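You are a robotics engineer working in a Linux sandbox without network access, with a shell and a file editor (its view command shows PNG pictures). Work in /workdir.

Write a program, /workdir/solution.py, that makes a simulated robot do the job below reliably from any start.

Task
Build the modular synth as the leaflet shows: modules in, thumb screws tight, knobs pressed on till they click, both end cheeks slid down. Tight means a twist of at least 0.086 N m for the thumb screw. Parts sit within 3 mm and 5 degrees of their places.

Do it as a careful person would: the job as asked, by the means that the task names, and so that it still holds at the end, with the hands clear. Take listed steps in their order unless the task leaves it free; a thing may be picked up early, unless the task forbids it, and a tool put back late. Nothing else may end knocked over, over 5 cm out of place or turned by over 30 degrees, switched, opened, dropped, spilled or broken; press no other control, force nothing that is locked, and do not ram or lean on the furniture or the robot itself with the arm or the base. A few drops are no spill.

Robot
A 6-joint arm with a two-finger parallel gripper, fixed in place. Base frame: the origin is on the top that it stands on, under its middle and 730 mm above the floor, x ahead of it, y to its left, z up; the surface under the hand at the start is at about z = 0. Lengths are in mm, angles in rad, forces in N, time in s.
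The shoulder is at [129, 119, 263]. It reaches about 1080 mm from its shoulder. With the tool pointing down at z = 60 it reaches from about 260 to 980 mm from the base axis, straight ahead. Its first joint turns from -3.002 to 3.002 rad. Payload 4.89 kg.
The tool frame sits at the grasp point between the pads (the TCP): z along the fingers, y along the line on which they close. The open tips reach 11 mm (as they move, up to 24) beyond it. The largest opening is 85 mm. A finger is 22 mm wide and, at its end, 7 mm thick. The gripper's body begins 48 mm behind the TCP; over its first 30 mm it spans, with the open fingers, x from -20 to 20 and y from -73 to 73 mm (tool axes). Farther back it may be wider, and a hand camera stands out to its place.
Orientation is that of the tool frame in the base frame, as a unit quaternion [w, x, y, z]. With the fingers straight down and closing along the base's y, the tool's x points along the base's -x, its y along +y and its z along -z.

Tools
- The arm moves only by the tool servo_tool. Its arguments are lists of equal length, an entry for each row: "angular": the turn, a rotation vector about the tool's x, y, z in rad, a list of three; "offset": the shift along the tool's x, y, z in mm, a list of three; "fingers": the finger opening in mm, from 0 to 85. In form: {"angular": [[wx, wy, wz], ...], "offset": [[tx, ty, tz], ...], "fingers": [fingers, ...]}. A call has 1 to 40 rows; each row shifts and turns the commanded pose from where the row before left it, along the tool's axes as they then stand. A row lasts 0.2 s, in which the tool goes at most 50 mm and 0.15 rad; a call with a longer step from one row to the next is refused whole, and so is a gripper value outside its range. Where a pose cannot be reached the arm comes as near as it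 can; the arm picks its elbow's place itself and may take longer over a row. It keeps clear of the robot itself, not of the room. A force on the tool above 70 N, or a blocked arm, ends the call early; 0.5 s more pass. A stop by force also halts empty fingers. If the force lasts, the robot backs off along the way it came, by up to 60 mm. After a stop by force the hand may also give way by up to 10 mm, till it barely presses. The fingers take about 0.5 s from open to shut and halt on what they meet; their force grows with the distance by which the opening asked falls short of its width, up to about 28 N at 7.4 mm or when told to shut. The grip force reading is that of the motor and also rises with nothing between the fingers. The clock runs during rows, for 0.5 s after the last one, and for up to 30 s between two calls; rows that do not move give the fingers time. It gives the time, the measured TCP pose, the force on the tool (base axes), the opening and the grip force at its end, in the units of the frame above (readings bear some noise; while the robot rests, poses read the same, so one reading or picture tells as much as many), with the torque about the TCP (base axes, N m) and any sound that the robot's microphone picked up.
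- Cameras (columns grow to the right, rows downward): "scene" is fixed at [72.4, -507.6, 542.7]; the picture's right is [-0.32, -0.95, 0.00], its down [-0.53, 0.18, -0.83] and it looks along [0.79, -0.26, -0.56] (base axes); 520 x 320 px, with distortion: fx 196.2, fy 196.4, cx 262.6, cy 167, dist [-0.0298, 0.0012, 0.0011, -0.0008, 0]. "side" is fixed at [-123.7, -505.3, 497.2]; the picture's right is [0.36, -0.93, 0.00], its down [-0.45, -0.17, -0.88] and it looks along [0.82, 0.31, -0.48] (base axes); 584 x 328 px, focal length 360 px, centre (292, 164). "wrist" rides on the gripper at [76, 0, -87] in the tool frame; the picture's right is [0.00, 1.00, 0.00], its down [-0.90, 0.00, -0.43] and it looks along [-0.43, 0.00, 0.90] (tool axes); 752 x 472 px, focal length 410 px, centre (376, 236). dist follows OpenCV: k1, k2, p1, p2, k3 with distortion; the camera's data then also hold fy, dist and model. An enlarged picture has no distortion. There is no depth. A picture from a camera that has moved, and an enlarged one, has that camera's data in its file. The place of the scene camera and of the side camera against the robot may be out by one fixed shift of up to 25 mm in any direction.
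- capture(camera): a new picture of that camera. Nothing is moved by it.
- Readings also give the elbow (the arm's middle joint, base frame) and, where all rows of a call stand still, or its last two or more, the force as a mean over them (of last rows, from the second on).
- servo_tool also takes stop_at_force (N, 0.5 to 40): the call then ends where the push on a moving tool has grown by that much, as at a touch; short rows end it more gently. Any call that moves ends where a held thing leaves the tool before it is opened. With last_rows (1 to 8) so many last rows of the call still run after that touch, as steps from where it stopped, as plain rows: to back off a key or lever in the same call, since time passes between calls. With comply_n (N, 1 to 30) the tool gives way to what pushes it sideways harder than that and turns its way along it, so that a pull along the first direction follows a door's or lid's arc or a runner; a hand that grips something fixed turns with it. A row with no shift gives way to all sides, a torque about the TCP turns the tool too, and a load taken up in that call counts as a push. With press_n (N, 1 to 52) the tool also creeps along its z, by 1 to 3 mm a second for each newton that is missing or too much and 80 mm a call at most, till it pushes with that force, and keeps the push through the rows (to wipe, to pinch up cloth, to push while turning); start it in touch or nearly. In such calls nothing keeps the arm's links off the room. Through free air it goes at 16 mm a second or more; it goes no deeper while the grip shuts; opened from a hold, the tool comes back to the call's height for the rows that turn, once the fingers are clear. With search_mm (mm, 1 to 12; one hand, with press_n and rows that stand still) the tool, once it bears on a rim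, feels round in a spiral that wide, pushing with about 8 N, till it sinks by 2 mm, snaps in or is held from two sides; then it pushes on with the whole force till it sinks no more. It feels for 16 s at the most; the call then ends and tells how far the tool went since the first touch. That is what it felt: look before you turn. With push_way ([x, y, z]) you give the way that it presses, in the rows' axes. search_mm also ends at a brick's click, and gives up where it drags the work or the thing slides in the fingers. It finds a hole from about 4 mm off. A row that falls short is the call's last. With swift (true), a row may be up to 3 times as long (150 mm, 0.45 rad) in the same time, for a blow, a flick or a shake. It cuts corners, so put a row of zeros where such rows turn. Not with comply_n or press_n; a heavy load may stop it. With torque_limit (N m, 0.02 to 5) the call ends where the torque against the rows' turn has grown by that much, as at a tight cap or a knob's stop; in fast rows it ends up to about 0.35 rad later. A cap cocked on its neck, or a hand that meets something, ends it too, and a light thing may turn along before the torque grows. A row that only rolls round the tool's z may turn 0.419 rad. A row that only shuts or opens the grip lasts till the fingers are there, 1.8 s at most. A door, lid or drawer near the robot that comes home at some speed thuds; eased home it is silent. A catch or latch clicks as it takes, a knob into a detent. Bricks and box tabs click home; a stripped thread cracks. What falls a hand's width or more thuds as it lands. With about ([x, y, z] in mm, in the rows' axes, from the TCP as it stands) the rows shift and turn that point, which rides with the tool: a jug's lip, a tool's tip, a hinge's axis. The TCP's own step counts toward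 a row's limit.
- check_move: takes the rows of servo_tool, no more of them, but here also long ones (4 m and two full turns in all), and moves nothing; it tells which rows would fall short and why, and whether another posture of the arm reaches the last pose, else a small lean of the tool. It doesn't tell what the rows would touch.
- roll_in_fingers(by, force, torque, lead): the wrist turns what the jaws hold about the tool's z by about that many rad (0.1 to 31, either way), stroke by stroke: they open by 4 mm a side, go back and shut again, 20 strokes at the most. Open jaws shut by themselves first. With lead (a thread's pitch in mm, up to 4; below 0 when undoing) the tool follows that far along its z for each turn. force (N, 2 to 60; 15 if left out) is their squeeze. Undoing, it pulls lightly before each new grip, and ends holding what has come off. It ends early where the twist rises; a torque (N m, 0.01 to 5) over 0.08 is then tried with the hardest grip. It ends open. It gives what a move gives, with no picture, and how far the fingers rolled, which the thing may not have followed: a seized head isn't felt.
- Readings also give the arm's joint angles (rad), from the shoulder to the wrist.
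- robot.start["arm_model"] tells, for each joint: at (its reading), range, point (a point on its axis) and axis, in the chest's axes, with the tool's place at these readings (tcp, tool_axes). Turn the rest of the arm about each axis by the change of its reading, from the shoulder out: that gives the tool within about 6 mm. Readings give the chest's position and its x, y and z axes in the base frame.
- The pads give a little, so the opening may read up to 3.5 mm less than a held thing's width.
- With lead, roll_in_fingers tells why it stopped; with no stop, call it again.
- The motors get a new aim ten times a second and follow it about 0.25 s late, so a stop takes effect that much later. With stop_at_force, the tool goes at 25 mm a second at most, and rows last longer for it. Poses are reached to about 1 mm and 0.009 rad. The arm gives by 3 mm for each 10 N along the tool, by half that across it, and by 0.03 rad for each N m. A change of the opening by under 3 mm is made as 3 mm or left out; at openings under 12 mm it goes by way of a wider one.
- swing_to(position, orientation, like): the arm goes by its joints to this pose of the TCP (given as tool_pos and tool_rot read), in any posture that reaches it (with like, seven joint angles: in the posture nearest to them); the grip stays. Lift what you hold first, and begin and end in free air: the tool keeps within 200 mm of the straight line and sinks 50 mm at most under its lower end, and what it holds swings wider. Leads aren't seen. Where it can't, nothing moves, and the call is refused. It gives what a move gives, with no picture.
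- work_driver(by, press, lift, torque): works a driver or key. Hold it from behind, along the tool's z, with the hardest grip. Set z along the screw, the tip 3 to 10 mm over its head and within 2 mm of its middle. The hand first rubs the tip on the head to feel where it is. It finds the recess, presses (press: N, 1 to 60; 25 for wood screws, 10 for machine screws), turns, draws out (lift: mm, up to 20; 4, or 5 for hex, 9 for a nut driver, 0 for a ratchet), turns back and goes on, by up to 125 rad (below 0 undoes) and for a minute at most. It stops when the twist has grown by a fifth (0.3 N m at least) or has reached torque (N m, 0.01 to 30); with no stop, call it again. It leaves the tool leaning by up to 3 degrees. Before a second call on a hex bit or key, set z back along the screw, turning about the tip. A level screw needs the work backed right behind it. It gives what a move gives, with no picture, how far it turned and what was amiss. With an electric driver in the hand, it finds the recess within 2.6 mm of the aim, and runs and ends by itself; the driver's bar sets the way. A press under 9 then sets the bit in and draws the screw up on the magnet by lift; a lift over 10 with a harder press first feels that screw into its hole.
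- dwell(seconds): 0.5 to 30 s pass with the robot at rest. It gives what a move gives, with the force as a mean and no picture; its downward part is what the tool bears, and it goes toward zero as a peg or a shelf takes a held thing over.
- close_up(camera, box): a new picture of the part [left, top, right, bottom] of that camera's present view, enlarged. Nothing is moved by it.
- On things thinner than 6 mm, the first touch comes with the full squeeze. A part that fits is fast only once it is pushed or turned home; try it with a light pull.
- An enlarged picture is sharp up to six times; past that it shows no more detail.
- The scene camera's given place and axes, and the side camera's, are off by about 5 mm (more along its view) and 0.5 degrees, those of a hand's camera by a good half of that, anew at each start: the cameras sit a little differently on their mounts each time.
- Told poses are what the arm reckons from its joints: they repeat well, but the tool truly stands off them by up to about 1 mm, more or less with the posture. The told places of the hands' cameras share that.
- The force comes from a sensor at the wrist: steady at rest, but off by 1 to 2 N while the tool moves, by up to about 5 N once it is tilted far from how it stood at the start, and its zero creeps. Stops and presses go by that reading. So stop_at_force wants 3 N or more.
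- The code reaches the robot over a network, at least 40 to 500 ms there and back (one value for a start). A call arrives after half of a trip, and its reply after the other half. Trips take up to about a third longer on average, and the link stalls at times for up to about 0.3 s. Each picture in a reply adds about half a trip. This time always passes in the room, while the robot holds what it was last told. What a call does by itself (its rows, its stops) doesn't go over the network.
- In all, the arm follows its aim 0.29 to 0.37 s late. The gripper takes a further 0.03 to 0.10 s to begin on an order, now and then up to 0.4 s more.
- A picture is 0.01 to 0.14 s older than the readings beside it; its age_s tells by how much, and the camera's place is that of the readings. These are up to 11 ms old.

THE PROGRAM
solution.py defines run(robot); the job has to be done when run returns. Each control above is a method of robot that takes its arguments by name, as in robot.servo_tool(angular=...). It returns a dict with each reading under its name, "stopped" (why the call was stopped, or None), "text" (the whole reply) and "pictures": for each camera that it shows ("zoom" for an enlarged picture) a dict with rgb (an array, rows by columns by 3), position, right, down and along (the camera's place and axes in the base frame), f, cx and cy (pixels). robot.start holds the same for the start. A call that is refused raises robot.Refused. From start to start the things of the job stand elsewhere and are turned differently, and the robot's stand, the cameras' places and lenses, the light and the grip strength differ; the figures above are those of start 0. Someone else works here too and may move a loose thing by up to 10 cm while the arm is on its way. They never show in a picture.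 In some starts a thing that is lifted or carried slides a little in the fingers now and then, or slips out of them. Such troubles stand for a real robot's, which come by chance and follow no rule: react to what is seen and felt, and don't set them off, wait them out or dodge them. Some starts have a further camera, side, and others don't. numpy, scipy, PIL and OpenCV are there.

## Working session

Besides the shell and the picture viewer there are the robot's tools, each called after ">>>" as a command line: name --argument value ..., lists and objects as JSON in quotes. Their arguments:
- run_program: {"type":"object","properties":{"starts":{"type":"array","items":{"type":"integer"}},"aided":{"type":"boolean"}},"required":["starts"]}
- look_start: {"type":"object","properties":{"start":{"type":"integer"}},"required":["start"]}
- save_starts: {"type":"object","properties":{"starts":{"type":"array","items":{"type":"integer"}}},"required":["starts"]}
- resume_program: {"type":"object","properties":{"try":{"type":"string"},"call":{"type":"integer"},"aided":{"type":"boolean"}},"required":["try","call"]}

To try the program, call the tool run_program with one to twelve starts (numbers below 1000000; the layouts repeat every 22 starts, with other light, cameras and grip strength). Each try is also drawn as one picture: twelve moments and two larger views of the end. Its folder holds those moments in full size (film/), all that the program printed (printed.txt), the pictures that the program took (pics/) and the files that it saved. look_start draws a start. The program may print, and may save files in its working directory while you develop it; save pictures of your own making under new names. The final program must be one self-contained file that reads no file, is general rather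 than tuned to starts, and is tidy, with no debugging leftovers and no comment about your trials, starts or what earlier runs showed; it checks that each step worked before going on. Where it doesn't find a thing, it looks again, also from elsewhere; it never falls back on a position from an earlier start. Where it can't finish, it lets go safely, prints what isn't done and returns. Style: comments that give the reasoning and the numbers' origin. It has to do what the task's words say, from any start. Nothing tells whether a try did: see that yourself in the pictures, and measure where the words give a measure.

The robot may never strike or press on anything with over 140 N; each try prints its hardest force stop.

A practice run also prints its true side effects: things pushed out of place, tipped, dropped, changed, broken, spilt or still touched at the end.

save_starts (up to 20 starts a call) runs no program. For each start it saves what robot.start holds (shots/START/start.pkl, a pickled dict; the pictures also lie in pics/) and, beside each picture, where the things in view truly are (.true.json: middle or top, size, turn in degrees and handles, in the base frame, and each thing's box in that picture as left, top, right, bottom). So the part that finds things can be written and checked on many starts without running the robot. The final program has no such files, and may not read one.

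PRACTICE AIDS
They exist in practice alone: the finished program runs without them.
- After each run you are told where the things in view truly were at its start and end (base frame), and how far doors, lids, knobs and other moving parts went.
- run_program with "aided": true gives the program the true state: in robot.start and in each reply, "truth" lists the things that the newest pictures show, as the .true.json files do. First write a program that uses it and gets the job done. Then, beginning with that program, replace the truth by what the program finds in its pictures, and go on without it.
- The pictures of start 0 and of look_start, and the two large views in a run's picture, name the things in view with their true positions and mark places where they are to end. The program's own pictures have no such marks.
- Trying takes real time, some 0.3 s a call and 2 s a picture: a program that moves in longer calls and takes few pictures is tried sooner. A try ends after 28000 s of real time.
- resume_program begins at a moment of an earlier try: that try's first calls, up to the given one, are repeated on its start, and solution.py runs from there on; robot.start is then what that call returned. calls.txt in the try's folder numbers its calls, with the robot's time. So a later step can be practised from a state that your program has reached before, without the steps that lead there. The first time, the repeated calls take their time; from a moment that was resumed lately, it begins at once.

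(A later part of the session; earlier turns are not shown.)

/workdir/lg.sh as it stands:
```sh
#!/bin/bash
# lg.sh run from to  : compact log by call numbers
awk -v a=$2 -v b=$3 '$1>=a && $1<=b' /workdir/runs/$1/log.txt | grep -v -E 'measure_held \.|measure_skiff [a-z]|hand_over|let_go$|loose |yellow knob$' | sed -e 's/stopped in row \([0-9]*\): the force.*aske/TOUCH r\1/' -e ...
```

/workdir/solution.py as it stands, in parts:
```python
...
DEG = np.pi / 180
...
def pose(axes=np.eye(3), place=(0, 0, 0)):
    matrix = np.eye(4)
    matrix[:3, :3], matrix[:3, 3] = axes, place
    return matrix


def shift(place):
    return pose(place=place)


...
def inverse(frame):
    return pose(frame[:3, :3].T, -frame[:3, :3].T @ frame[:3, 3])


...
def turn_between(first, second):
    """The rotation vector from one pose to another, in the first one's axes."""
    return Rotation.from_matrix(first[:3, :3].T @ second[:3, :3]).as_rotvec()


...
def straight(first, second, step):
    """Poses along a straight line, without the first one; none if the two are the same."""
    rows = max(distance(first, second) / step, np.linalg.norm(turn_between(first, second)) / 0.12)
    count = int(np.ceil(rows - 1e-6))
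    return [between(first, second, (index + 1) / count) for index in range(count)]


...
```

View /workdir/start0/pics/000_wrist.png

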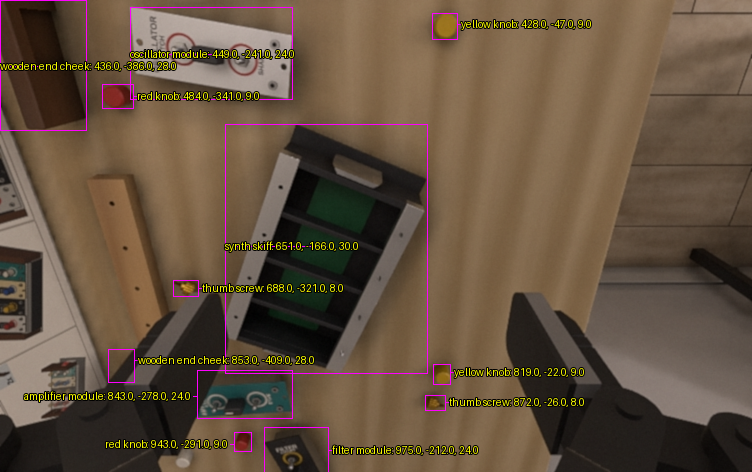

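```bash
cd /workdir && ./lg.sh 014_start0 0 75 190 | head -150
```

```text
 0 p0 0 build thumb screw of the oscillator
 0 p0 0 fetch thumb screw of the oscillator
 0 p0 0 inspect <screw [871.9 -26.3 8. ] yaw -110.8 z[-0.36, -0.93, 0.0]>
 1 p0 210 ~servo n13 f -> [884.9, -26.8, 160.6] w85.3 F[-0.4, -0.8, -0.4] 
 2 p1 210 best_of 0.69 screw
 2 p1 210 -> True <screw [872.3 -26.1 8. ] yaw -109.2 z[-0.33, -0.94, 0.0]> TRUE [872.0, -26.0, 8.0] yaw -110.0 tilt 91
 2 p1 210 take <screw [872.3 -26.1 8. ] yaw -109.2 z[-0.33, -0.94, 0.0]> grasp(tilt 54 w16 o32 askew False)
 3 p1 214 ~servo n17 f -> [853.6, -81.5, 99.9] w31.9 F[0.8, 0.7, -1.5] 
 4 p2 214 merit 0.62 in take
 5 p2 217 ~servo n4 f4.0 -> [861.7, -56.1, 45.9] w31.9 F[0.6, 0.3, -1.5] 
 6 p2 219 ~servo n5 f4.0 -> [864.7, -44.4, 24.8] w31.9 F[0.4, 0.2, -1.2] 
 7 p2 221 ~servo n3 f -> [864.7, -44.5, 24.7] w15.7 F[0.4, 0.0, -1.5] 
 8 p2 223 ~servo n8 f -> [865.6, -44.5, 106.8] w15.7 F[0.4, 0.5, -2.2] 
 8 p2 223 insert thumb screw of the oscillator
 9 p2 229 ~servo n25 f -> [691.0, -266.5, 126.7] w15.7 F[0.8, -0.1, -1.5] 
 10 p3 229 fit_held 0.73 moved 1.0 0.3deg
 10 p3 229 held [ 5.4 0. 35.9] [-0.592, -0.002, -0.806] <screw [ 697.5 -251.2 106.2] yaw 66.7 z[0.01, 0.01, 1.0]> TRUE [698.0, -251.0, 106.0] yaw -117.0 tilt 2
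 10 p3 229 support 0.73 in measure_skiff
 10 p3 229 skiff <skiff [ 650.6 -168. 26.6] yaw 157.0> seat <screw [ 698.5 -252.2 56.8] yaw 157.0>
 11 p3 232 ~servo n5 f8.0 -> [691.9, -266.7, 93.1] w15.7 F[0.3, 0.0, -1.2] 
 12 p4 232 fit_held 0.82 moved 0.6 0.1deg
 12 p4 232 held [ 5.1 -0. 36.4] [-0.593, -0.003, -0.805] <screw [ 698.9 -250.7 72.7] yaw 66.7> TRUE [699.0, -251.0, 73.0] yaw -117.0 tilt 1
 12 p4 232 support 0.70 in measure_skiff
 12 p4 232 skiff <skiff [ 650.6 -168.4 26.6] yaw 156.9> seat <screw [ 698.3 -252.6 56.8] yaw 156.9>
 13 p4 233 ~servo n1 f -> [691.4, -268.5, 89.9] w15.7 F[0.4, 0.4, -1.1] 
 14 p4 235 ~servo n5 f6.0 -> [691.4, -268.7, 86.3] w15.7 F[0.7, -0.5, -0.2] TOUCH r5
 15 p5 235 fit_held 0.87 moved 0.4 0.2deg
 15 p5 235 held [ 4.9 0.2 36.3] [-0.591, -0.004, -0.807] <screw [ 698.3 -252.7 66. ] yaw 66.7> TRUE [698.0, -253.0, 66.0] yaw -117.0 tilt 1
 16 p5 236 ~servo n2 f -> [691.4, -268.4, 92.9] w15.7 F[0.4, -0.3, -1.5] 
 17 p5 237 ~servo n2 f8.0 -> [691.4, -268.4, 92.9] w15.7 F[0.6, -0.1, -1.4] 
 18 p6 237 fit_held 0.83 moved 0.5 0.1deg
 18 p6 237 held [ 4.5 0.1 36.6] [-0.59, -0.003, -0.807] <screw [ 698.5 -252. 72.6] yaw 66.7> TRUE [698.0, -253.0, 73.0] yaw -117.0 tilt 1
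 18 p6 237 support 0.70 in measure_skiff
 18 p6 237 skiff <skiff [ 650.5 -167.9 26.6] yaw 156.8> seat <screw [ 698.1 -252.3 56.8] yaw 156.8>
 19 p6 239 ~servo n1 f -> [691.5, -268.6, 90.0] w15.7 F[0.5, -0.3, -0.9] 
 20 p6 240 ~servo n1 f -> [691.0, -269.2, 90.5] w15.7 F[0.8, -0.5, -1.3] 
 21 p6 240 ~servo n1 f -> [691.4, -268.2, 89.5] w15.7 F[0.3, -0.1, -1.2] 
 22 p6 242 ~servo n1 f -> [690.3, -269.0, 90.7] w15.7 F[0.6, -0.2, -1.1] 
 23 p6 244 ~servo n6 f6.0 -> [691.5, -268.5, 86.5] w15.7 F[0.3, -0.7, -0.6] TOUCH r6
 24 p7 244 fit_held 0.85 moved 0.8 0.1deg
 24 p7 244 held [ 5.3 -0.1 36.3] [-0.592, -0.004, -0.806] <screw [ 698.6 -252.8 66. ] yaw 66.8> TRUE [698.0, -253.0, 66.0] yaw -117.0 tilt 1
 25 p7 245 ~servo n2 f -> [691.3, -268.5, 92.7] w15.7 F[0.5, -0.5, -1.4] 
 26 p7 246 ~servo n2 f8.0 -> [691.4, -268.5, 92.8] w15.7 F[0.3, -0.4, -1.3] 
 27 p8 246 fit_held 0.83 moved 0.8 0.1deg
 27 p8 246 held [ 4.6 0. 36.6] [-0.593, -0.004, -0.805] <screw [ 698.6 -252. 72.4] yaw 66.8> TRUE [698.0, -253.0, 73.0] yaw -117.0 tilt 1
 27 p8 246 support 0.70 in measure_skiff
 27 p8 246 skiff <skiff [ 650.5 -167.8 26.6] yaw 156.8> seat <screw [ 698. -252.2 56.8] yaw 156.8>
 28 p8 247 ~servo n1 f -> [689.4, -267.7, 90.5] w15.7 F[0.7, -0.7, -1.0] 
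 29 p8 248 ~servo n1 f -> [690.5, -268.0, 90.8] w15.7 F[0.7, -0.5, -0.9] 
 30 p8 249 ~servo n1 f -> [690.3, -268.0, 89.5] w15.7 F[0.5, -0.2, -1.3] 
 31 p8 250 ~servo n1 f -> [689.0, -268.5, 90.6] w15.7 F[1.0, -0.5, -1.4] 
 32 p8 252 ~servo n6 f6.0 -> [690.4, -268.3, 86.5] w15.7 F[0.4, -0.9, -0.2] TOUCH r6
 33 p9 252 fit_held 0.86 moved 0.7 0.2deg
 33 p9 252 held [ 5.2 -0.1 36.3] [-0.59, -0.004, -0.807] <screw [ 697.3 -252.5 66. ] yaw 66.7> TRUE [697.0, -253.0, 66.0] yaw -117.0 tilt 1
 34 p9 254 ~servo n2 f -> [690.5, -268.2, 92.9] w15.7 F[0.5, -0.4, -1.5] 
 35 p9 255 ~servo n2 f8.0 -> [690.5, -268.2, 92.8] w15.7 F[1.1, -0.3, -1.5] 
 36 p10 255 fit_held 0.82 moved 0.3 0.6deg
 36 p10 255 held [ 5.1 0.1 36. ] [-0.599, -0.004, -0.801] <screw [ 697.4 -252.4 72.6] yaw 66.7> TRUE [697.0, -253.0, 73.0] yaw -117.0 tilt 1
 36 p10 255 support 0.70 in measure_skiff
 36 p10 255 skiff <skiff [ 650.4 -167.8 26.6] yaw 156.7> seat <screw [ 697.8 -252.2 56.8] yaw 156.7>
 37 p10 256 ~servo n1 f -> [691.5, -267.9, 90.9] w15.7 F[0.2, -0.2, -1.1] 
 38 p10 257 ~servo n1 f -> [692.5, -268.6, 88.4] w15.7 F[0.5, -0.4, -0.8] 
 39 p10 258 ~servo n1 f -> [691.2, -268.6, 91.1] w15.7 F[0.6, -0.3, -1.3] 
 40 p10 259 ~servo n1 f -> [692.4, -268.9, 89.9] w15.7 F[0.5, -0.5, -1.1] 
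 41 p10 261 ~servo n6 f6.0 -> [691.4, -268.8, 86.3] w15.7 F[0.4, -1.0, -0.4] TOUCH r6
 42 p11 261 fit_held 0.86 moved 0.4 0.5deg
 42 p11 261 held [ 5.1 -0.1 36.4] [-0.592, -0.005, -0.806] <screw [ 698.6 -252.9 65.8] yaw 66.5> TRUE [698.0, -253.0, 66.0] yaw -117.0 tilt 1
 43 p11 262 ~servo n2 f -> [692.0, -267.9, 93.2] w15.7 F[0.7, -0.6, -1.5] 
 44 p11 263 ~servo n2 f8.0 -> [690.2, -268.5, 92.8] w15.7 F[0.5, -0.4, -1.5] 
 45 p12 263 fit_held 0.82 moved 0.8 0.2deg
 45 p12 263 held [ 4.4 -0.1 36.7] [-0.59, -0.003, -0.807] <screw [ 697.7 -251.9 72.5] yaw 66.5> TRUE [697.0, -253.0, 73.0] yaw -117.0 tilt 1
 45 p12 263 support 0.69 in measure_skiff
 45 p12 263 skiff <skiff [ 650.4 -167.8 26.6] yaw 156.8> seat <screw [ 697.9 -252.1 56.8] yaw 156.8>
 46 p12 265 ~servo n1 f -> [690.4, -269.4, 91.2] w15.7 F[0.4, -0.3, -1.0] 
 47 p12 266 ~servo n6 f6.0 -> [690.3, -269.8, 86.4] w15.7 F[0.7, -0.8, 0.0] TOUCH r6
 48 p13 266 fit_held 0.86 moved 0.4 0.1deg
 48 p13 266 held [ 4.6 -0. 36.5] [-0.589, -0.004, -0.808] <screw [ 697.4 -253.7 66. ] yaw 66.6> TRUE [697.0, -254.0, 66.0] yaw -117.0 tilt 1
 49 p13 268 ~servo n2 f -> [690.3, -269.6, 92.9] w15.7 F[0.5, -0.2, -1.6] 
 50 p13 269 ~servo n2 f8.0 -> [690.5, -268.7, 92.8] w15.7 F[0.7, -0.6, -1.5] 
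 51 p14 269 fit_held 0.82 moved 0.6 0.1deg
 51 p14 269 held [ 4.2 0. 36.9] [-0.588, -0.004, -0.809] <screw [ 697.8 -252. 72.3] yaw 66.6> TRUE [697.0, -253.0, 73.0] yaw -117.0 tilt 1
 51 p14 269 support 0.70 in measure_skiff
 51 p14 269 skiff <skiff [ 650.6 -167.7 26.6] yaw 156.7> seat <screw [ 698. -252.2 56.8] yaw 156.7>
 52 p14 270 ~servo n1 f -> [690.9, -267.5, 90.8] w15.7 F[0.6, -0.7, -1.2] 
 53 p14 271 ~servo n1 f -> [690.9, -267.6, 90.7] w15.7 F[0.3, -0.5, -0.9] 
 54 p14 272 ~servo n1 f -> [691.8, -268.1, 89.7] w15.7 F[0.3, -0.7, -1.1] 
 55 p14 273 ~servo n1 f -> [690.8, -267.5, 90.6] w15.7 F[0.4, -0.5, -1.1] 
 56 p14 275 ~servo n6 f6.0 -> [691.1, -268.1, 86.5] w15.7 F[0.6, -1.0, 0.0] TOUCH r6
 57 p15 275 fit_held 0.86 moved 0.7 0.1deg
 57 p15 275 held [ 4.6 0.2 36.4] [-0.589, -0.004, -0.808] <screw [ 697.9 -251.9 66.2] yaw 67.1> TRUE [697.0, -253.0, 66.0] yaw -116.0 tilt 1
 58 p15 277 ~servo n2 f -> [690.8, -267.7, 93.0] w15.7 F[0.6, -0.5, -1.5] 
 59 p15 278 ~servo n2 f8.0 -> [691.9, -268.0, 93.0] w15.7 F[0.9, -0.5, -1.3] 
 60 p16 278 fit_held 0.84 moved 0.1 0.1deg
 60 p16 278 held [ 4.6 0.2 36.5] [-0.589, -0.006, -0.808] <screw [ 698.9 -251.8 72.6] yaw 66.5> TRUE [698.0, -253.0, 73.0] yaw -117.0 tilt 1
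 60 p16 278 support 0.68 in measure_skiff
 60 p16 278 skiff <skiff [ 650.6 -167.8 26.6] yaw 156.8> seat <screw [ 698.1 -252.2 56.8] yaw 156.8>
 61 p16 279 ~servo n1 f -> [689.1, -269.2, 89.6] w15.7 F[0.9, -0.8, -1.0] 
 62 p16 281 ~servo n5 f6.0 -> [689.2, -269.7, 86.4] w15.7 F[0.3, -0.7, -0.2] TOUCH r5
 63 p17 281 fit_held 0.86 moved 0.7 0.4deg
 63 p17 281 held [ 5.1 0.1 36.1] [-0.594, -0.008, -0.804] <screw [ 696.1 -254. 66.1] yaw 67.1> TRUE [696.0, -254.0, 66.0] yaw -117.0 tilt 1
 64 p17 283 ~servo n2 f -> [688.9, -269.6, 93.1] w15.7 F[0.3, -0.5, -1.2] 
 65 p17 284 ~servo n2 f8.0 -> [691.2, -267.2, 92.8] w15.7 F[0.4, -0.9, -1.3] 
 66 p18 284 fit_held 0.79 moved 0.0 0.9deg
 66 p18 284 held [ 5.1 0.2 36.1] [-0.607, -0.008, -0.794] <screw [ 698.2 -251.1 72.7] yaw 66.5 z[0.01, 0.01, 1.0]> TRUE [698.0, -252.0, 73.0] yaw -117.0 tilt 1
 66 p18 284 support 0.70 in measure_skiff
 66 p18 284 skiff <skiff [ 650.5 -167.8 26.6] yaw 156.8> seat <screw [ 698.1 -252.2 56.8] yaw 156.8>
 67 p18 285 ~servo n1 f -> [693.1, -267.9, 89.9] w15.7 F[0.4, -0.6, -1.1] 
 68 p18 286 ~servo n1 f -> [693.0, -267.9, 89.7] w15.7 F[0.4, -0.6, -1.1] 
 69 p18 287 ~servo n1 f -> [691.8, -267.8, 89.5] w15.7 F[0.7, -0.5, -0.6] 
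 70 p18 288 ~servo n1 f -> [692.8, -267.9, 89.3] w15.7 F[0.2, -0.7, -1.2] 
 71 p18 290 ~servo n5 f6.0 -> [692.9, -267.8, 85.5] w15.7 F[0.6, 0.1, -0.2] TOUCH r5
 72 p19 290 fit_held 0.86 moved 0.2 1.1deg
 72 p19 290 held [ 5. 0.2 36.2] [-0.591, -0.007, -0.806] <screw [ 699.8 -251.6 65.4] yaw 67.1> TRUE [700.0, -252.0, 65.0] yaw -117.0 tilt 0
 73 p19 291 ~servo n2 f -> [692.8, -268.0, 92.3] w15.7 F[0.5, -0.1, -1.5] 
 74 p19 292 ~servo n2 f8.0 -> [691.7, -267.6, 93.1] w15.7 F[0.6, -0.2, -1.1] 
 75 p20 292 fit_held 0.80 moved 0.7 0.1deg
 75 p20 292 held [ 4.7 0.3 36.8] [-0.591, -0.004, -0.806] <screw [ 698.7 -251. 72.6] yaw 66.6> TRUE [698.0, -252.0, 73.0] yaw -117.0 tilt 1
 75 p20 292 support 0.69 in measure_skiff
 75 p20 292 skiff <skiff [ 650.4 -168.2 26.6] yaw 156.7> seat <screw [ 697.9 -252.6 56.8] yaw 156.7>
```

```bash
cd /workdir && sed -n '118,140p' runs/014_start0/calls.txt | cut -c1-200; ls runs/014_start0 | head -30; ./lg.sh 014_start0 76 400 150 | grep -E 'build|!!!|insert|take|put_down|finish|->' | grep -v servo | head -60
```

```text
118 200.7 s servo_tool
119 202.4 s servo_tool
120 206.2 s servo_tool
121 209.6 s servo_tool
122 209.7 s close_up
123 214.1 s servo_tool
124 214.2 s close_up
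125 217.4 s servo_tool
126 219.2 s servo_tool
127 220.7 s servo_tool
128 223.0 s servo_tool
129 228.9 s servo_tool
130 229.0 s close_up
131 231.7 s servo_tool
132 231.8 s close_up
133 233.0 s servo_tool
134 234.8 s servo_tool
135 234.9 s close_up
136 236.2 s servo_tool
137 237.4 s servo_tool
138 237.5 s close_up
139 238.6 s servo_tool
140 239.5 s servo_tool
calls.txt
events.pkl
film
film.png
log.txt
pics
printed.txt
solution.py
state_0000_build.pkl
state_0166_build.pkl
state_0307_build.pkl
 89 p23 307 !!! Trouble the thumb screw of the oscillator does not go in
 109 p33 334 insert thumb screw of the oscillator
 151 p46 393 finish thumb screw of the oscillator 0
 153 p47 397 -> 3.76 TRUE [698.0, -251.0, 60.0] yaw -117.0 tilt 0
 161 p48 466 ~roll_ n0 f -> [698.3, -251.1, 84.0] w24.9 F[-0.1, -1.0, -0.3] fingers rolled: 18.5 strokes: 7
 162 p48 535 ~roll_ n0 f -> [698.1, -251.4, 81.6] w24.9 F[-0.1, -0.7, -0.4] fingers rolled: 18.85 strokes: 7
 163 p48 556 ~roll_ n0 f -> [698.3, -251.3, 81.6] w24.9 F[0.0, -0.6, -0.4] the twist at the wrist rose to the torque asked for fingers rolled: 0.646 s
 166 p49 560 -> -1.09 TRUE [698.0, -252.0, 56.0] yaw -139.0 tilt 0
 166 p49 560 build thumb screw of the filter
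 168 p50 562 -> True <screw [ 688.3 -322.1 8. ] yaw 61.4 z[0.48, 0.88, 0.0]> TRUE [688.0, -321.0, 8.0] yaw 61.0 tilt 91
 168 p50 562 take <screw [ 688.3 -322.1 8. ] yaw 61.4 z[0.48, 0.88, 0.0]> grasp(tilt 45 w16 o32 askew False)
 170 p51 571 merit 0.63 in take
 176 p51 582 put_down .
 183 p52 597 -> True <screw [559. 38.7 8. ] yaw -177.1 z[-1.0, -0.05, 0.0]> TRUE [559.0, 39.0, 8.0] yaw -116.0 tilt 91
 183 p52 597 take <screw [559. 38.7 8. ] yaw -177.1 z[-1.0, -0.05, 0.0]> grasp(tilt 54 w16 o32 askew False)
 184 p52 604 !!! Trouble a move fell short
 204 p62 644 -> True <screw [559. 38.7 8. ] yaw -177.2 z[-1.0, -0.05, 0.0]> TRUE [559.0, 39.0, 8.0] yaw -116.0 tilt 91
 204 p62 644 take <screw [559. 38.7 8. ] yaw -177.2 z[-1.0, -0.05, 0.0]> grasp(tilt 54 w16 o32 askew False)
 205 p62 652 !!! Trouble a move fell short
 227 p73 696 -> True <screw [559.2 38.6 8. ] yaw -177.1 z[-1.0, -0.05, 0.0]> TRUE [559.0, 39.0, 8.0] yaw -116.0 tilt 91
 227 p73 696 take <screw [559.2 38.6 8. ] yaw -177.1 z[-1.0, -0.05, 0.0]> grasp(tilt 54 w16 o32 askew False)
 228 p73 703 !!! Trouble a move fell short
 250 p84 745 -> True <screw [ 335.9 -329.9 8. ] yaw -149.5 z[-0.86, -0.51, 0.0]> TRUE [336.0, -329.0, 8.0] yaw -150.0 tilt 91
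 250 p84 745 take <screw [ 335.9 -329.9 8. ] yaw -149.5 z[-0.86, -0.51, 0.0]> grasp(tilt 35 w24 o40 askew False)
 252 p85 751 merit 0.72 in take
 258 p85 762 put_down .
 265 p86 778 -> True <screw [700. 20.3 8. ] yaw -179.7 z[-1.0, -0.0, 0.0]> TRUE [700.0, 21.0, 8.0] yaw 93.0 tilt 91
 265 p86 778 take <screw [700. 20.3 8. ] yaw -179.7 z[-1.0, -0.0, 0.0]> grasp(tilt 45 w16 o32 askew False)
 267 p87 784 merit 0.65 in take
 271 p87 793 insert thumb screw of the filter
 292 p92 823 finish thumb screw of the filter 0
 294 p93 827 -> 3.61 TRUE [650.0, -231.0, 60.0] yaw -86.0 tilt 0
 302 p94 896 ~roll_ n0 f -> [650.4, -231.2, 84.5] w24.4 F[-0.5, -1.2, 0.1] fingers rolled: 18.5 strokes: 7
 303 p94 965 ~roll_ n0 f -> [649.5, -231.6, 83.0] w24.4 F[-0.4, -0.9, -0.1] fingers rolled: 18.85 strokes: 7
 304 p94 986 ~roll_ n0 f -> [649.4, -231.7, 82.9] w24.4 F[-0.7, -1.1, -0.2] the twist at the wrist rose to the torque asked for fingers rolled: 0.506 
 307 p95 990 -> -0.75 TRUE [650.0, -232.0, 56.0] yaw -109.0 tilt 0
 307 p95 990 build thumb screw of the envelope
 309 p96 992 -> True <screw [559.1 38.7 8. ] yaw -177.3 z[-1.0, -0.05, 0.0]> TRUE [559.0, 39.0, 8.0] yaw -116.0 tilt 91
 309 p96 992 take <screw [559.1 38.7 8. ] yaw -177.3 z[-1.0, -0.05, 0.0]> grasp(tilt 54 w16 o32 askew False)
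 310 p96 1000 !!! Trouble a move fell short
 332 p107 1043 -> True <screw [559. 38.6 8. ] yaw -177.3 z[-1.0, -0.05, 0.0]> TRUE [559.0, 39.0, 8.0] yaw -116.0 tilt 91
 332 p107 1043 take <screw [559. 38.6 8. ] yaw -177.3 z[-1.0, -0.05, 0.0]> grasp(tilt 54 w16 o32 askew False)
 333 p107 1050 !!! Trouble a move fell short
 353 p117 1090 -> True <screw [559.2 38.6 8. ] yaw -177.2 z[-1.0, -0.05, 0.0]> TRUE [559.0, 39.0, 8.0] yaw -116.0 tilt 91
 353 p117 1090 take <screw [559.2 38.6 8. ] yaw -177.2 z[-1.0, -0.05, 0.0]> grasp(tilt 54 w16 o32 askew False)
 354 p117 1098 !!! Trouble a move fell short
 376 p128 1141 -> True <screw [559.1 38.8 8. ] yaw -177.2 z[-1.0, -0.05, 0.0]> TRUE [559.0, 39.0, 8.0] yaw -116.0 tilt 91
 376 p128 1141 take <screw [559.1 38.8 8. ] yaw -177.2 z[-1.0, -0.05, 0.0]> grasp(tilt 54 w16 o32 askew False)
 377 p128 1148 !!! Trouble a move fell short
 377 p128 1148 !!! Trouble the thumb screw of the envelope failed 4 times
```

```bash
cd /workdir && cat > x1.py <<'EOF'
import glob
src=''.join(open(f).read() for f in sorted(glob.glob('/workdir/src/*.py')))
src+='''
np.set_printoptions(precision=1, suppress=True, linewidth=200)
def run(robot):
    r=robot.dwell(seconds=.5)
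    def T(r):
        w,x,y,z=r["tool_rot"]; return pose(Rotation.from_quat([x,y,z,w]).as_matrix(), r["tool_pos"])
    def mv(r,goal,**k):
        P=[T(r)]+straight(T(r),goal,5)+[goal]; pr=list(zip(P,P[1:]))
        return robot.servo_tool(angular=[turn_between(*p).tolist() for p in pr],offset=[(inverse(a)@b)[:3,3].tolist() for a,b in pr],fingers=[0.]*len(pr),**k)
    def tr():
        c=robot.close_up(camera="wrist",box=[300,230,452,325]); return [(t["name"][:6],t["centre"],t.get("tilt")) for t in c["truth"] if "screw" in t["name"] or "skiff" in t["name"]]
    P0=T(r); print(P0[:3,3])
    for i,off in enumerate([(0,0),(-1.5,-1),(3,2),(-2,3),(2,-1),(0,4)]):
        r=mv(r,shift((*off,-1))@P0); a=r["tool_pos"]; t0=r["t"]
        way=(T(r)[:3,:3].T@-Z).tolist()
        r=robot.servo_tool(angular=[[0,0,0]]*2,offset=[[0,0,0]]*2,fingers=[0.]*2,press_n=8,search_mm=4,push_way=way)
        print(off,a,'->',r["tool_pos"],r["force"],round(r["t"]-t0,1),r["stopped"],tr())
        if i==0: print(r["text"])
        b=T(r); r=mv(r,shift(15*Z)@b); print('   up',T(r)[:3,3]-b[:3,3],tr())
        r=mv(r,shift(3*Z)@P0)
'''
open('solution.py','w').write(src)
EOF
python x1.py
```

```text
(no output)
```

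>>> resume_program --try "014_start0" --call 133 --aided true

```text
start 0: the program ran to its end; ended at 356 s after 37 calls; force stops 0; side effects: ms screw1 is still touched; picture: runs/015_start0/film.png
truly, at the start (base frame, mm): synth skiff middle [651.0, -166.0, 30.0], turned 157.0 degrees; oscillator module middle [449.0, -241.0, 24.0], turned 171.0 degrees; filter module middle [975.0, -212.0, 24.0], turned 107.0 degrees; envelope module middle [345.0, -206.0, 24.0], turned 7.0 degrees; amplifier module middle [843.0, -278.0, 24.0], turned -175.0 degrees; wooden end cheek middle [853.0, -409.0, 28.0], turned -99.0 degrees; wooden end cheek middle [436.0, -386.0, 28.0], turned -91.0 degrees; thumb screw middle [872.0, -26.0, 8.0], turned -110.0 degrees; thumb screw middle [688.0, -321.0, 8.0], turned 61.0 degrees; thumb screw middle [336.0, -329.0, 8.0], turned -150.0 degrees; thumb screw middle [482.0, -422.0, 8.0], turned -5.0 degrees; red knob middle [943.0, -291.0, 9.0], turned -23.0 degrees; red knob middle [484.0, -341.0, 9.0], turned 9.0 degrees; yellow knob middle [819.0, -22.0, 9.0], turned 63.0 degrees; yellow knob middle [428.0, -47.0, 9.0], turned 39.0 degrees; blue knob middle [289.0, -411.0, 9.0], turned -99.0 degrees
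truly, at the end (base frame, mm): synth skiff middle [650.0, -166.0, 30.0], turned 157.0 degrees; oscillator module middle [721.0, -197.0, 50.0], turned 157.0 degrees; filter module middle [673.0, -177.0, 50.0], turned 156.0 degrees; envelope module middle [626.0, -156.0, 50.0], turned 157.0 degrees; amplifier module middle [579.0, -136.0, 50.0], turned 156.0 degrees; wooden end cheek middle [853.0, -409.0, 28.0], turned -99.0 degrees; wooden end cheek middle [436.0, -386.0, 28.0], turned -91.0 degrees; thumb screw middle [698.0, -251.0, 82.0], turned -122.0 degrees; thumb screw middle [688.0, -321.0, 8.0], turned 61.0 degrees; thumb screw middle [336.0, -329.0, 8.0], turned -150.0 degrees; thumb screw middle [482.0, -422.0, 8.0], turned -5.0 degrees; red knob middle [943.0, -291.0, 9.0], turned -23.0 degrees; red knob middle [484.0, -341.0, 9.0], turned 9.0 degrees; yellow knob middle [819.0, -22.0, 9.0], turned 63.0 degrees; yellow knob middle [428.0, -47.0, 9.0], turned 39.0 degrees; blue knob middle [289.0, -411.0, 9.0], turned -99.0 degrees
 3), ('thumb ', [688.0, -321.0, 8.0], 91), ('thumb ', [336.0, -329.0, 8.0], 91), ('thumb ', [482.0, -422.0, 8.0], 91)]
   up [-0.1  0.1 15.2] [('synth ', [651.0, -166.0, 30.0], 0), ('thumb ', [694.0, -262.0, 69.0], 3), ('thumb ', [688.0, -321.0, 8.0], 91), ('thumb ', [336.0, -329.0, 8.0], 91), ('thumb ', [482.0, -422.0, 8.0], 91)]
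(3, 2) [693.9, -266.0, 88.2] -> [690.5, -267.2, 76.1] [-0.1, -0.3, 0.1] 8.7 stopped in row 2: it sank and bears again, or is held from two sides; the commanded pose is now the measured one [('synth ', [650.0, -166.0, 30.0], 0), ('thumb ', [698.0, -251.0, 62.0], 1), ('thumb ', [688.0, -321.0, 8.0], 91), ('thumb ', [336.0, -329.0, 8.0], 91), ('thumb ', [482.0, -422.0, 8.0], 91)]
   up [ 0.1 -0.3 14.7] [('synth ', [650.0, -166.0, 30.0], 0), ('thumb ', [698.0, -251.0, 77.0], 1), ('thumb ', [688.0, -321.0, 8.0], 91), ('thumb ', [336.0, -329.0, 8.0], 91), ('thumb ', [482.0, -422.0, 8.0], 91)]
(-2, 3) [689.6, -265.0, 89.4] -> [690.5, -269.7, 74.6] [-2.2, -1.1, 7.8] 17.9 None [('synth ', [650.0, -166.0, 30.0], 0), ('thumb ', [697.0, -253.0, 63.0], 6), ('thumb ', [688.0, -321.0, 8.0], 91), ('thumb ', [336.0, -329.0, 8.0], 91), ('thumb ', [482.0, -422.0, 8.0], 91)]
   up [ 0.   1.8 12.1] [('synth ', [650.0, -166.0, 30.0], 0), ('thumb ', [698.0, -252.0, 76.0], 6), ('thumb ', [688.0, -321.0, 8.0], 91), ('thumb ', [336.0, -329.0, 8.0], 91), ('thumb ', [482.0, -422.0, 8.0], 91)]
(2, -1) [692.9, -270.1, 88.7] -> [688.2, -271.8, 72.3] [0.8, -1.1, 0.0] 15.3 stopped in row 2: it sank and bears again, or is held from two sides; the commanded pose is now the measured one [('synth ', [650.0, -166.0, 30.0], 0), ('thumb ', [695.0, -254.0, 62.0], 18), ('thumb ', [688.0, -321.0, 8.0], 91), ('thumb ', [336.0, -329.0, 8.0], 91), ('thumb ', [482.0, -422.0, 8.0], 91)]
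   up [-0.2  0.3 14.8] [('synth ', [650.0, -166.0, 30.0], 0), ('thumb ', [695.0, -254.0, 77.0], 18), ('thumb ', [688.0, -321.0, 8.0], 91), ('thumb ', [336.0, -329.0, 8.0], 91), ('thumb ', [482.0, -422.0, 8.0], 91)]
(0, 4) [692.1, -264.4, 88.7] -> [690.4, -268.8, 75.5] [2.0, -0.5, 5.1] 18.2 None [('synth ', [650.0, -166.0, 30.0], 0), ('thumb ', [698.0, -251.0, 65.0], 23), ('thumb ', [688.0, -321.0, 8.0], 91), ('thumb ', [336.0, -329.0, 8.0], 91), ('thumb ', [482.0, -422.0, 8.0], 91)]
   up [-0.2  0.1 12.3] [('synth ', [650.0, -166.0, 30.0], 0), ('thumb ', [697.0, -251.0, 78.0], 23), ('thumb ', [688.0, -321.0, 8.0], 91), ('thumb ', [336.0, -329.0, 8.0], 91), ('thumb ', [482.0, -422.0, 8.0], 91)]
```

```bash
cd /workdir && sed -e "s/, ('thumb ', \[688.*//" runs/015_start0/printed.txt | cut -c1-420 | head -30
```

```text
[ 691.4 -268.3   89.9]
(0, 0) [691.4, -268.5, 88.6] -> [686.9, -269.2, 82.5] [1.9, -3.8, 6.5] 17.5 None [('synth ', [651.0, -166.0, 30.0], 0), ('thumb ', [693.0, -253.0, 66.0], 1)
t: 252.7
tool_pos: [686.9, -269.2, 82.5]
tool_rot: [0.258, -0.542, 0.781, 0.172]
force: [1.9, -3.8, 6.5]
mean force: [0.15, 0.1, 6.41]
moment: [0.19, -0.05, 0.02]
gripper_width: 15.7
grasp_force: 27.6
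joint angles: [-0.803, 0.777, 0.0, 1.515, 2.0, 1.004, -2.101]
elbow: [272.0, -209.9, 565.9]
joints allow a turn about the tool's z of: [5.061, -0.873]
the tool went since the first touch: [-4.6, -0.5, -3.4]
chest position: [0.1, -0.1, 263.1]
chest axes: [[1.0, 0.0, 0.0002], [0.0, 1.0, -0.0001], [-0.0002, 0.0001, 1.0]]
   up [-0.9  1.7 12.2] [('synth ', [651.0, -166.0, 30.0], 0), ('thumb ', [692.0, -252.0, 78.0], 1)
(-1.5, -1) [689.9, -269.7, 89.5] -> [687.3, -278.6, 67.4] [0.5, -0.4, 0.3] 16.1 stopped in row 2: it sank and bears again, or is held from two sides; the commanded pose is now the measured one [('synth ', [651.0, -166.0, 30.0], 0), ('thumb ', [694.0, -263.0, 54.0], 3)
   up [-0.1  0.1 15.2] [('synth ', [651.0, -166.0, 30.0], 0), ('thumb ', [694.0, -262.0, 69.0], 3)
(3, 2) [693.9, -266.0, 88.2] -> [690.5, -267.2, 76.1] [-0.1, -0.3, 0.1] 8.7 stopped in row 2: it sank and bears again, or is held from two sides; the commanded pose is now the measured one [('synth ', [650.0, -166.0, 30.0], 0), ('thumb ', [698.0, -251.0, 62.0], 1)
   up [ 0.1 -0.3 14.7] [('synth ', [650.0, -166.0, 30.0], 0), ('thumb ', [698.0, -251.0, 77.0], 1)
(-2, 3) [689.6, -265.0, 89.4] -> [690.5, -269.7, 74.6] [-2.2, -1.1, 7.8] 17.9 None [('synth ', [650.0, -166.0, 30.0], 0), ('thumb ', [697.0, -253.0, 63.0], 6)
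   up [ 0.   1.8 12.1] [('synth ', [650.0, -166.0, 30.0], 0), ('thumb ', [698.0, -252.0, 76.0], 6)
(2, -1) [692.9, -270.1, 88.7] -> [688.2, -271.8, 72.3] [0.8, -1.1, 0.0] 15.3 stopped in row 2: it sank and bears again, or is held from two sides; the commanded pose is now the measured one [('synth ', [650.0, -166.0, 30.0], 0), ('thumb ', [695.0, -254.0, 62.0], 18)
   up [-0.2  0.3 14.8] [('synth ', [650.0, -166.0, 30.0], 0), ('thumb ', [695.0, -254.0, 77.0], 18)
(0, 4) [692.1, -264.4, 88.7] -> [690.4, -268.8, 75.5] [2.0, -0.5, 5.1] 18.2 None [('synth ', [650.0, -166.0, 30.0], 0), ('thumb ', [698.0, -251.0, 65.0], 23)
   up [-0.2  0.1 12.3] [('synth ', [650.0, -166.0, 30.0], 0), ('thumb ', [697.0, -251.0, 78.0], 23)
```

```bash
cd /workdir && cat > x2.py <<'EOF'
import glob
src=''.join(open(f).read() for f in sorted(glob.glob('/workdir/src/*.py')))
src+='''
np.set_printoptions(precision=2, suppress=True, linewidth=200)
def run(robot):
    r=robot.dwell(seconds=.5); F=open("log.txt","w")
    def T(r):
        w,x,y,z=r["tool_rot"]; return pose(Rotation.from_quat([x,y,z,w]).as_matrix(), r["tool_pos"])
    C=T(r); C0=C.copy()
    def mv(ds,**k):
        nonlocal C
        r=robot.servo_tool(angular=[[0,0,0]]*len(ds),offset=[(C[:3,:3].T@np.array(d,float)).tolist() for d in ds],fingers=[0.]*len(ds),**k)
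        C=shift(np.sum(ds,axis=0))@C; M=T(r)
        print(len(ds),np.sum(ds,axis=0),'cmd',C[:3,3],'err',M[:3,3]-C[:3,3],'tool',C[:3,:3].T@(M[:3,3]-C0[:3,3]),'rot',turn_between(C,M)/DEG,r["joint angles"],file=F)
    mv([(0,0,20),(0,0,0)]); mv([(0,0,0)]*3)
    for i in range(10): mv([(.3,0,0)])
    mv([(0,0,0)]*5)
    for i in range(8): mv([(0,.3,0),(0,0,0),(0,0,0)])
    for i in range(8): mv([(0,0,-1.),(0,0,0)])
    for i in range(4): mv([(0,0,8),(0,0,0)]); mv([(0,0,-1.)]*8+[(0,0,0)])
    for i in range(3): mv([(0,0,8),(0,0,0)]); mv([(0,0,-1.)]*8+[(0,0,0)],stop_at_force=6)
    for i in range(4): mv([(0,0,-1.),(0,0,0)],comply_n=3)
'''
open('solution.py','w').write(src)
EOF
python x2.py
```

```text
(no output)
```

>>> resume_program --try "014_start0" --call 133

```text
start 0: the program ran to its end; ended at 297 s after 48 calls; force stops 0; side effects: ms screw1 is still touched; picture: runs/016_start0/film.png
truly, at the start (base frame, mm): synth skiff middle [651.0, -166.0, 30.0], turned 157.0 degrees; oscillator module middle [449.0, -241.0, 24.0], turned 171.0 degrees; filter module middle [975.0, -212.0, 24.0], turned 107.0 degrees; envelope module middle [345.0, -206.0, 24.0], turned 7.0 degrees; amplifier module middle [843.0, -278.0, 24.0], turned -175.0 degrees; wooden end cheek middle [853.0, -409.0, 28.0], turned -99.0 degrees; wooden end cheek middle [436.0, -386.0, 28.0], turned -91.0 degrees; thumb screw middle [872.0, -26.0, 8.0], turned -110.0 degrees; thumb screw middle [688.0, -321.0, 8.0], turned 61.0 degrees; thumb screw middle [336.0, -329.0, 8.0], turned -150.0 degrees; thumb screw middle [482.0, -422.0, 8.0], turned -5.0 degrees; red knob middle [943.0, -291.0, 9.0], turned -23.0 degrees; red knob middle [484.0, -341.0, 9.0],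 turned 9.0 degrees; yellow knob middle [819.0, -22.0, 9.0], turned 63.0 degrees; yellow knob middle [428.0, -47.0, 9.0], turned 39.0 degrees; blue knob middle [289.0, -411.0, 9.0], turned -99.0 degrees
truly, at the end (base frame, mm): synth skiff middle [651.0, -166.0, 30.0], turned 157.0 degrees; oscillator module middle [722.0, -197.0, 50.0], turned 157.0 degrees; filter module middle [674.0, -177.0, 50.0], turned 156.0 degrees; envelope module middle [627.0, -156.0, 50.0], turned 157.0 degrees; amplifier module middle [580.0, -136.0, 50.0], turned 157.0 degrees; wooden end cheek middle [853.0, -409.0, 28.0], turned -99.0 degrees; wooden end cheek middle [436.0, -386.0, 28.0], turned -91.0 degrees; thumb screw middle [702.0, -252.0, 78.0], turned -117.0 degrees; thumb screw middle [688.0, -321.0, 8.0], turned 61.0 degrees; thumb screw middle [336.0, -329.0, 8.0], turned -150.0 degrees; thumb screw middle [482.0, -422.0, 8.0], turned -5.0 degrees; red knob middle [943.0, -291.0, 9.0], turned -23.0 degrees; red knob middle [484.0, -341.0, 9.0], turned 9.0 degrees; yellow knob middle [819.0, -22.0, 9.0], turned 63.0 degrees; yellow knob middle [428.0, -47.0, 9.0], turned 39.0 degrees; blue knob middle [289.0, -411.0, 9.0], turned -99.0 degrees
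```

```bash
cd /workdir && cut -c1-175 runs/016_start0/log.txt | sed -e 's/  */ /g'
```

```text
2 [ 0 0 20] cmd [ 691.4 -268.3 109.9] err [ 0.4 -0.6 -0.2] tool [-11.34 -0.71 -16.23] rot [0. 0. 0.] [-0.799, 0.737, 0.0, 1.513, 1.979, 0.995, -2.046]
3 [0 0 0] cmd [ 691.4 -268.3 109.9] err [ 0.4 -0.6 -0.4] tool [-11.22 -0.71 -16.07] rot [0. 0. 0.] [-0.799, 0.737, 0.0, 1.513, 1.981, 0.995, -2.046]
1 [0.3 0. 0. ] cmd [ 691.7 -268.3 109.9] err [ 0.1 -0.6 -0.4] tool [-11.22 -0.71 -16.07] rot [0. 0. 0.] [-0.799, 0.737, 0.0, 1.513, 1.981, 0.995, -2.046]
1 [0.3 0. 0. ] cmd [ 692. -268.3 109.9] err [-0.2 -0.6 -0.4] tool [-11.22 -0.71 -16.07] rot [0. 0. 0.] [-0.799, 0.737, 0.0, 1.513, 1.981, 0.995, -2.046]
1 [0.3 0. 0. ] cmd [ 692.3 -268.3 109.9] err [ 0.4 -0.8 -0.3] tool [-11.42 -1.61 -16.05] rot [0. 0. 0.] [-0.799, 0.738, 0.0, 1.51, 1.979, 0.995, -2.044]
1 [0.3 0. 0. ] cmd [ 692.6 -268.3 109.9] err [ 0.1 -0.8 -0.2] tool [-11.48 -1.61 -16.13] rot [0. 0. 0.] [-0.799, 0.738, 0.0, 1.51, 1.979, 0.995, -2.044]
1 [0.3 0. 0. ] cmd [ 692.9 -268.3 109.9] err [ 0.1 0.2 -0.3] tool [-12.25 -1.49 -15.44] rot [0. 0. 0.] [-0.798, 0.738, 0.0, 1.511, 1.981, 0.993, -2.042]
1 [0.3 0. 0. ] cmd [ 693.2 -268.3 109.9] err [ 0.9 -0.3 -0.4] tool [-12.17 -2.7 -15.36] rot [-0.09 -0.06 0.03] [-0.798, 0.74, 0.0, 1.508, 1.979, 0.993, -2.042]
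1 [0.3 0. 0. ] cmd [ 693.5 -268.3 109.9] err [ 0.6 -0.3 -0.3] tool [-12.23 -2.7 -15.44] rot [0. 0. 0.] [-0.798, 0.74, 0.0, 1.508, 1.979, 0.993, -2.042]
1 [0.3 0. 0. ] cmd [ 693.8 -268.3 109.9] err [ 0.3 -0.3 -0.3] tool [-12.23 -2.7 -15.44] rot [0. 0. 0.] [-0.798, 0.74, 0.0, 1.508, 1.979, 0.993, -2.042]
1 [0.3 0. 0. ] cmd [ 694.1 -268.3 109.9] err [ 0. -0.3 -0.3] tool [-12.23 -2.7 -15.44] rot [0. 0. 0.] [-0.798, 0.74, 0.0, 1.508, 1.979, 0.993, -2.042]
1 [0.3 0. 0. ] cmd [ 694.4 -268.3 109.9] err [ 0.5 -0.6 -0.5] tool [-12.15 -3.55 -15.26] rot [0. 0. 0.] [-0.796, 0.742, 0.0, 1.504, 1.979, 0.993, -2.042]
5 [0 0 0] cmd [ 694.4 -268.3 109.9] err [ 0.5 -0.6 -0.4] tool [-12.2 -3.55 -15.34] rot [0. 0. 0.] [-0.798, 0.742, 0.0, 1.504, 1.979, 0.993, -2.042]
3 [0. 0.3 0. ] cmd [ 694.4 -268. 109.9] err [ 0.5 -0.9 -0.4] tool [-12.2 -3.55 -15.34] rot [0. 0. 0.] [-0.798, 0.742, 0.0, 1.504, 1.979, 0.993, -2.042]
3 [0. 0.3 0. ] cmd [ 694.4 -267.7 109.9] err [ 0.7 -0.1 -0.6] tool [-12.97 -3.3 -14.53] rot [0. 0. 0.] [-0.796, 0.742, 0.0, 1.506, 1.981, 0.993, -2.04]
3 [0. 0.3 0. ] cmd [ 694.4 -267.4 109.9] err [ 0.7 -0.5 -0.6] tool [-12.89 -3.34 -14.59] rot [0. 0. 0.] [-0.796, 0.742, 0.0, 1.506, 1.981, 0.993, -2.04]
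3 [0. 0.3 0. ] cmd [ 694.4 -267.1 109.9] err [ 0.7 -0.8 -0.6] tool [-12.89 -3.34 -14.59] rot [0. 0. 0.] [-0.796, 0.742, 0.0, 1.506, 1.981, 0.993, -2.04]
3 [0. 0.3 0. ] cmd [ 694.4 -266.8 109.9] err [ 1.1 -0.2 -0.5] tool [-13.75 -3.35 -14.09] rot [0. 0. 0.] [-0.794, 0.74, 0.0, 1.506, 1.983, 0.993, -2.039]
3 [0. 0.3 0. ] cmd [ 694.4 -266.5 109.9] err [ 1. -0.5 -0.6] tool [-13.66 -3.26 -14.03] rot [0. 0. 0.] [-0.794, 0.74, 0.0, 1.506, 1.983, 0.993, -2.039]
3 [0. 0.3 0. ] cmd [ 694.4 -266.2 109.9] err [ 1. -0.8 -0.6] tool [-13.66 -3.26 -14.03] rot [0. 0. 0.] [-0.794, 0.74, 0.0, 1.506, 1.983, 0.993, -2.039]
3 [0. 0.3 0. ] cmd [ 694.4 -265.9 109.9] err [ 0.6 -0. -0.7] tool [-14.29 -2.45 -13.45] rot [0. 0. 0.] [-0.794, 0.738, 0.0, 1.511, 1.986, 0.993, -2.037]
2 [ 0. 0. -1.] cmd [ 694.4 -265.9 108.9] err [ 0.5 0.4 -0.6] tool [-14.03 -2.2 -12.53] rot [0. 0. 0.] [-0.794, 0.74, 0.0, 1.511, 1.988, 0.993, -2.039]
2 [ 0. 0. -1.] cmd [ 694.4 -265.9 107.9] err [0.5 0.4 0.4] tool [-14.03 -2.2 -12.53] rot [0. 0. 0.] [-0.794, 0.74, 0.0, 1.511, 1.986, 0.993, -2.039]
2 [ 0. 0. -1.] cmd [ 694.4 -265.9 106.9] err [0.4 0.4 0.2] tool [-13.29 -2.1 -11.59] rot [0. 0. 0.] [-0.794, 0.742, 0.0, 1.511, 1.99, 0.993, -2.037]
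2 [ 0. 0. -1.] cmd [ 694.4 -265.9 105.9] err [ 0.3 -0.5 0.5] tool [-12.17 -2.36 -11.53] rot [0. 0. 0.] [-0.794, 0.744, 0.0, 1.511, 1.99, 0.993, -2.039]
2 [ 0. 0. -1.] cmd [ 694.4 -265.9 104.9] err [ 0. -0.8 0.2] tool [-11.09 -2.2 -10.71] rot [0. 0. 0.] [-0.794, 0.745, 0.0, 1.511, 1.991, 0.993, -2.039]
2 [ 0. 0. -1.] cmd [ 694.4 -265.9 103.9] err [ 0. -0.8 0. ] tool [-10.38 -2.19 -9.74] rot [0. 0. 0.] [-0.794, 0.747, 0.0, 1.511, 1.993, 0.993, -2.039]
2 [ 0. 0. -1.] cmd [ 694.4 -265.9 102.9] err [ 0.3 -0.6 -0.1] tool [-9.98 -2.38 -8.67] rot [0. 0. 0.] [-0.794, 0.749, 0.0, 1.513, 1.995, 0.993, -2.039]
2 [ 0. 0. -1.] cmd [ 694.4 -265.9 101.9] err [ 0.3 -1. -0.3] tool [-8.98 -2.54 -7.92] rot [0. 0. 0.] [-0.794, 0.75, 0.0, 1.513, 1.998, 0.993, -2.039]
2 [0 0 8] cmd [ 694.4 -265.9 109.9] err [ 0.3 -0.5 0.1] tool [-14.29 -2.38 -14.44] rot [0. 0. 0.] [-0.794, 0.738, 0.0, 1.51, 1.983, 0.993, -2.039]
9 [ 0. 0. -8.] cmd [ 694.4 -265.9 101.9] err [ 0.5 -0.9 0.2] tool [-9.41 -2.68 -8.22] rot [0. 0. 0.] [-0.794, 0.75, 0.0, 1.513, 1.997, 0.993, -2.039]
2 [0 0 8] cmd [ 694.4 -265.9 109.9] err [ 0.5 -0.7 0.1] tool [-14.21 -2.64 -14.5 ] rot [0. 0. 0.] [-0.794, 0.738, 0.0, 1.51, 1.981, 0.993, -2.039]
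9 [ 0. 0. -8.] cmd [ 694.4 -265.9 101.9] err [ 0.6 -0.9 0.2] tool [-9.44 -2.77 -8.2 ] rot [0. 0. 0.] [-0.794, 0.75, 0.0, 1.511, 1.997, 0.993, -2.039]
2 [0 0 8] cmd [ 694.4 -265.9 109.9] err [ 0.7 -0.8 -0.7] tool [-13.73 -2.86 -13.86] rot [0. 0. 0.] [-0.794, 0.74, 0.0, 1.508, 1.983, 0.993, -2.039]
9 [ 0. 0. -8.] cmd [ 694.4 -265.9 101.9] err [ 0.7 -1.1 -0.6] tool [-8.85 -2.94 -7.64] rot [0. 0. 0.] [-0.794, 0.752, 0.0, 1.511, 1.998, 0.993, -2.039]
2 [0 0 8] cmd [ 694.4 -265.9 109.9] err [ 0.7 -0.8 -0.3] tool [-13.96 -2.86 -14.18] rot [0. 0. 0.] [-0.794, 0.74, 0.0, 1.508, 1.983, 0.993, -2.039]
9 [ 0. 0. -8.] cmd [ 694.4 -265.9 101.9] err [ 0.6 -1.2 -0.5] tool [-8.81 -2.89 -7.8 ] rot [0. 0. 0.] [-0.794, 0.752, 0.0, 1.511, 1.997, 0.993, -2.039]
2 [0 0 8] cmd [ 694.4 -265.9 109.9] err [ 0.3 -1.3 0. ] tool [-13.64 -2.7 -14.79] rot [0. 0. 0.] [-0.794, 0.74, 0.0, 1.508, 1.981, 0.993, -2.039]
9 [ 0. 0. -8.] cmd [ 694.4 -265.9 101.9] err [ 0.7 -1.1 -0.1] tool [-9.15 -2.94 -8.04] rot [0. 0. 0.] [-0.794, 0.752, 0.0, 1.51, 1.997, 0.993, -2.039]
2 [0 0 8] cmd [ 694.4 -265.9 109.9] err [ 0.5 -1. 0.2] tool [-14.04 -2.76 -14.74] rot [0. 0. 0.] [-0.794, 0.738, 0.0, 1.508, 1.981, 0.993, -2.039]
9 [ 0. 0. -8.] cmd [ 694.4 -265.9 101.9] err [ 0.9 -1.1 0.2] tool [-9.39 -3.13 -8.24] rot [0. 0. 0.] [-0.794, 0.75, 0.0, 1.51, 1.997, 0.993, -2.039]
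2 [0 0 8] cmd [ 694.4 -265.9 109.9] err [ 0.6 -0.7 -0.5] tool [-13.89 -2.73 -13.99] rot [-0.09 -0.06 0.03] [-0.794, 0.74, 0.0, 1.508, 1.981, 0.993, -2.039]
9 [ 0. 0. -8.] cmd [ 694.4 -265.9 101.9] err [ 0.9 -1.2 -0.6] tool [-8.84 -3.16 -7.64] rot [0. 0. 0.] [-0.794, 0.752, 0.0, 1.51, 1.997, 0.993, -2.039]
2 [ 0. 0. -1.] cmd [ 694.4 -265.9 100.9] err [ 0.8 -1.3 -0.4] tool [-8.27 -3.11 -7.07] rot [0. 0. 0.] [-0.794, 0.754, 0.0, 1.511, 1.998, 0.993, -2.039]
2 [ 0. 0. -1.] cmd [ 694.4 -265.9 99.9] err [ 0.7 -1.4 -0.6] tool [-7.45 -3.05 -6.18] rot [0. 0. 0.] [-0.794, 0.756, 0.0, 1.511, 2.0, 0.993, -2.039]
2 [ 0. 0. -1.] cmd [ 694.4 -265.9 98.9] err [ 0.6 -1.4 -0.7] tool [-6.77 -2.95 -5.32] rot [0. 0. 0.] [-0.794, 0.757, 0.0, 1.511, 2.002, 0.993, -2.039]
2 [ 0. 0. -1.] cmd [ 694.4 -265.9 97.9] err [ 0.6 -1.4 0.3] tool [-6.77 -2.95 -5.32] rot [0. 0. 0.] [-0.794, 0.757, 0.0, 1.511, 2.002, 0.993, -2.039]
```

```bash
cd /workdir && ./lg.sh 014_start0 183 185 200; cat > x3.py <<'EOF'
import glob
src=''.join(open(f).read() for f in sorted(glob.glob('/workdir/src/*.py')))
src+='''
np.set_printoptions(precision=2, suppress=True, linewidth=200)
def run(robot):
    F=open("log.txt","w"); print(robot.start["text"],file=F)
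    r=robot.dwell(seconds=.5)
    def T(r):
        w,x,y,z=r["tool_rot"]; return pose(Rotation.from_quat([x,y,z,w]).as_matrix(), r["tool_pos"])
    C=T(r)
    ds=[(0,0,-10)]*8
    c=robot.check_move(angular=[[0,0,0]]*len(ds),offset=[(C[:3,:3].T@np.array(d,float)).tolist() for d in ds],fingers=[32.]*len(ds))
    print(c,file=F)
'''
open('solution.py','w').write(src)
EOF
python x3.py
```

```text
 183 p52 597 best_of 0.61 screw
 183 p52 597 -> True <screw [559. 38.7 8. ] yaw -177.1 z[-1.0, -0.05, 0.0]> TRUE [559.0, 39.0, 8.0] yaw -116.0 tilt 91
 183 p52 597 take <screw [559. 38.7 8. ] yaw -177.1 z[-1.0, -0.05, 0.0]> grasp(tilt 54 w16 o32 askew False)
 184 p52 604 ~servo n32 f -> [501.4, 35.6, 178.8] w32.5 F[-0.1, 0.1, -1.8] 
 184 p52 604 !!! Trouble a move fell short
 184 p52 604 survey
 185 p52 610 ~servo n24 f -> [325.1, -181.3, 379.4] w85.3 F[0.0, -0.9, 0.0] 
```

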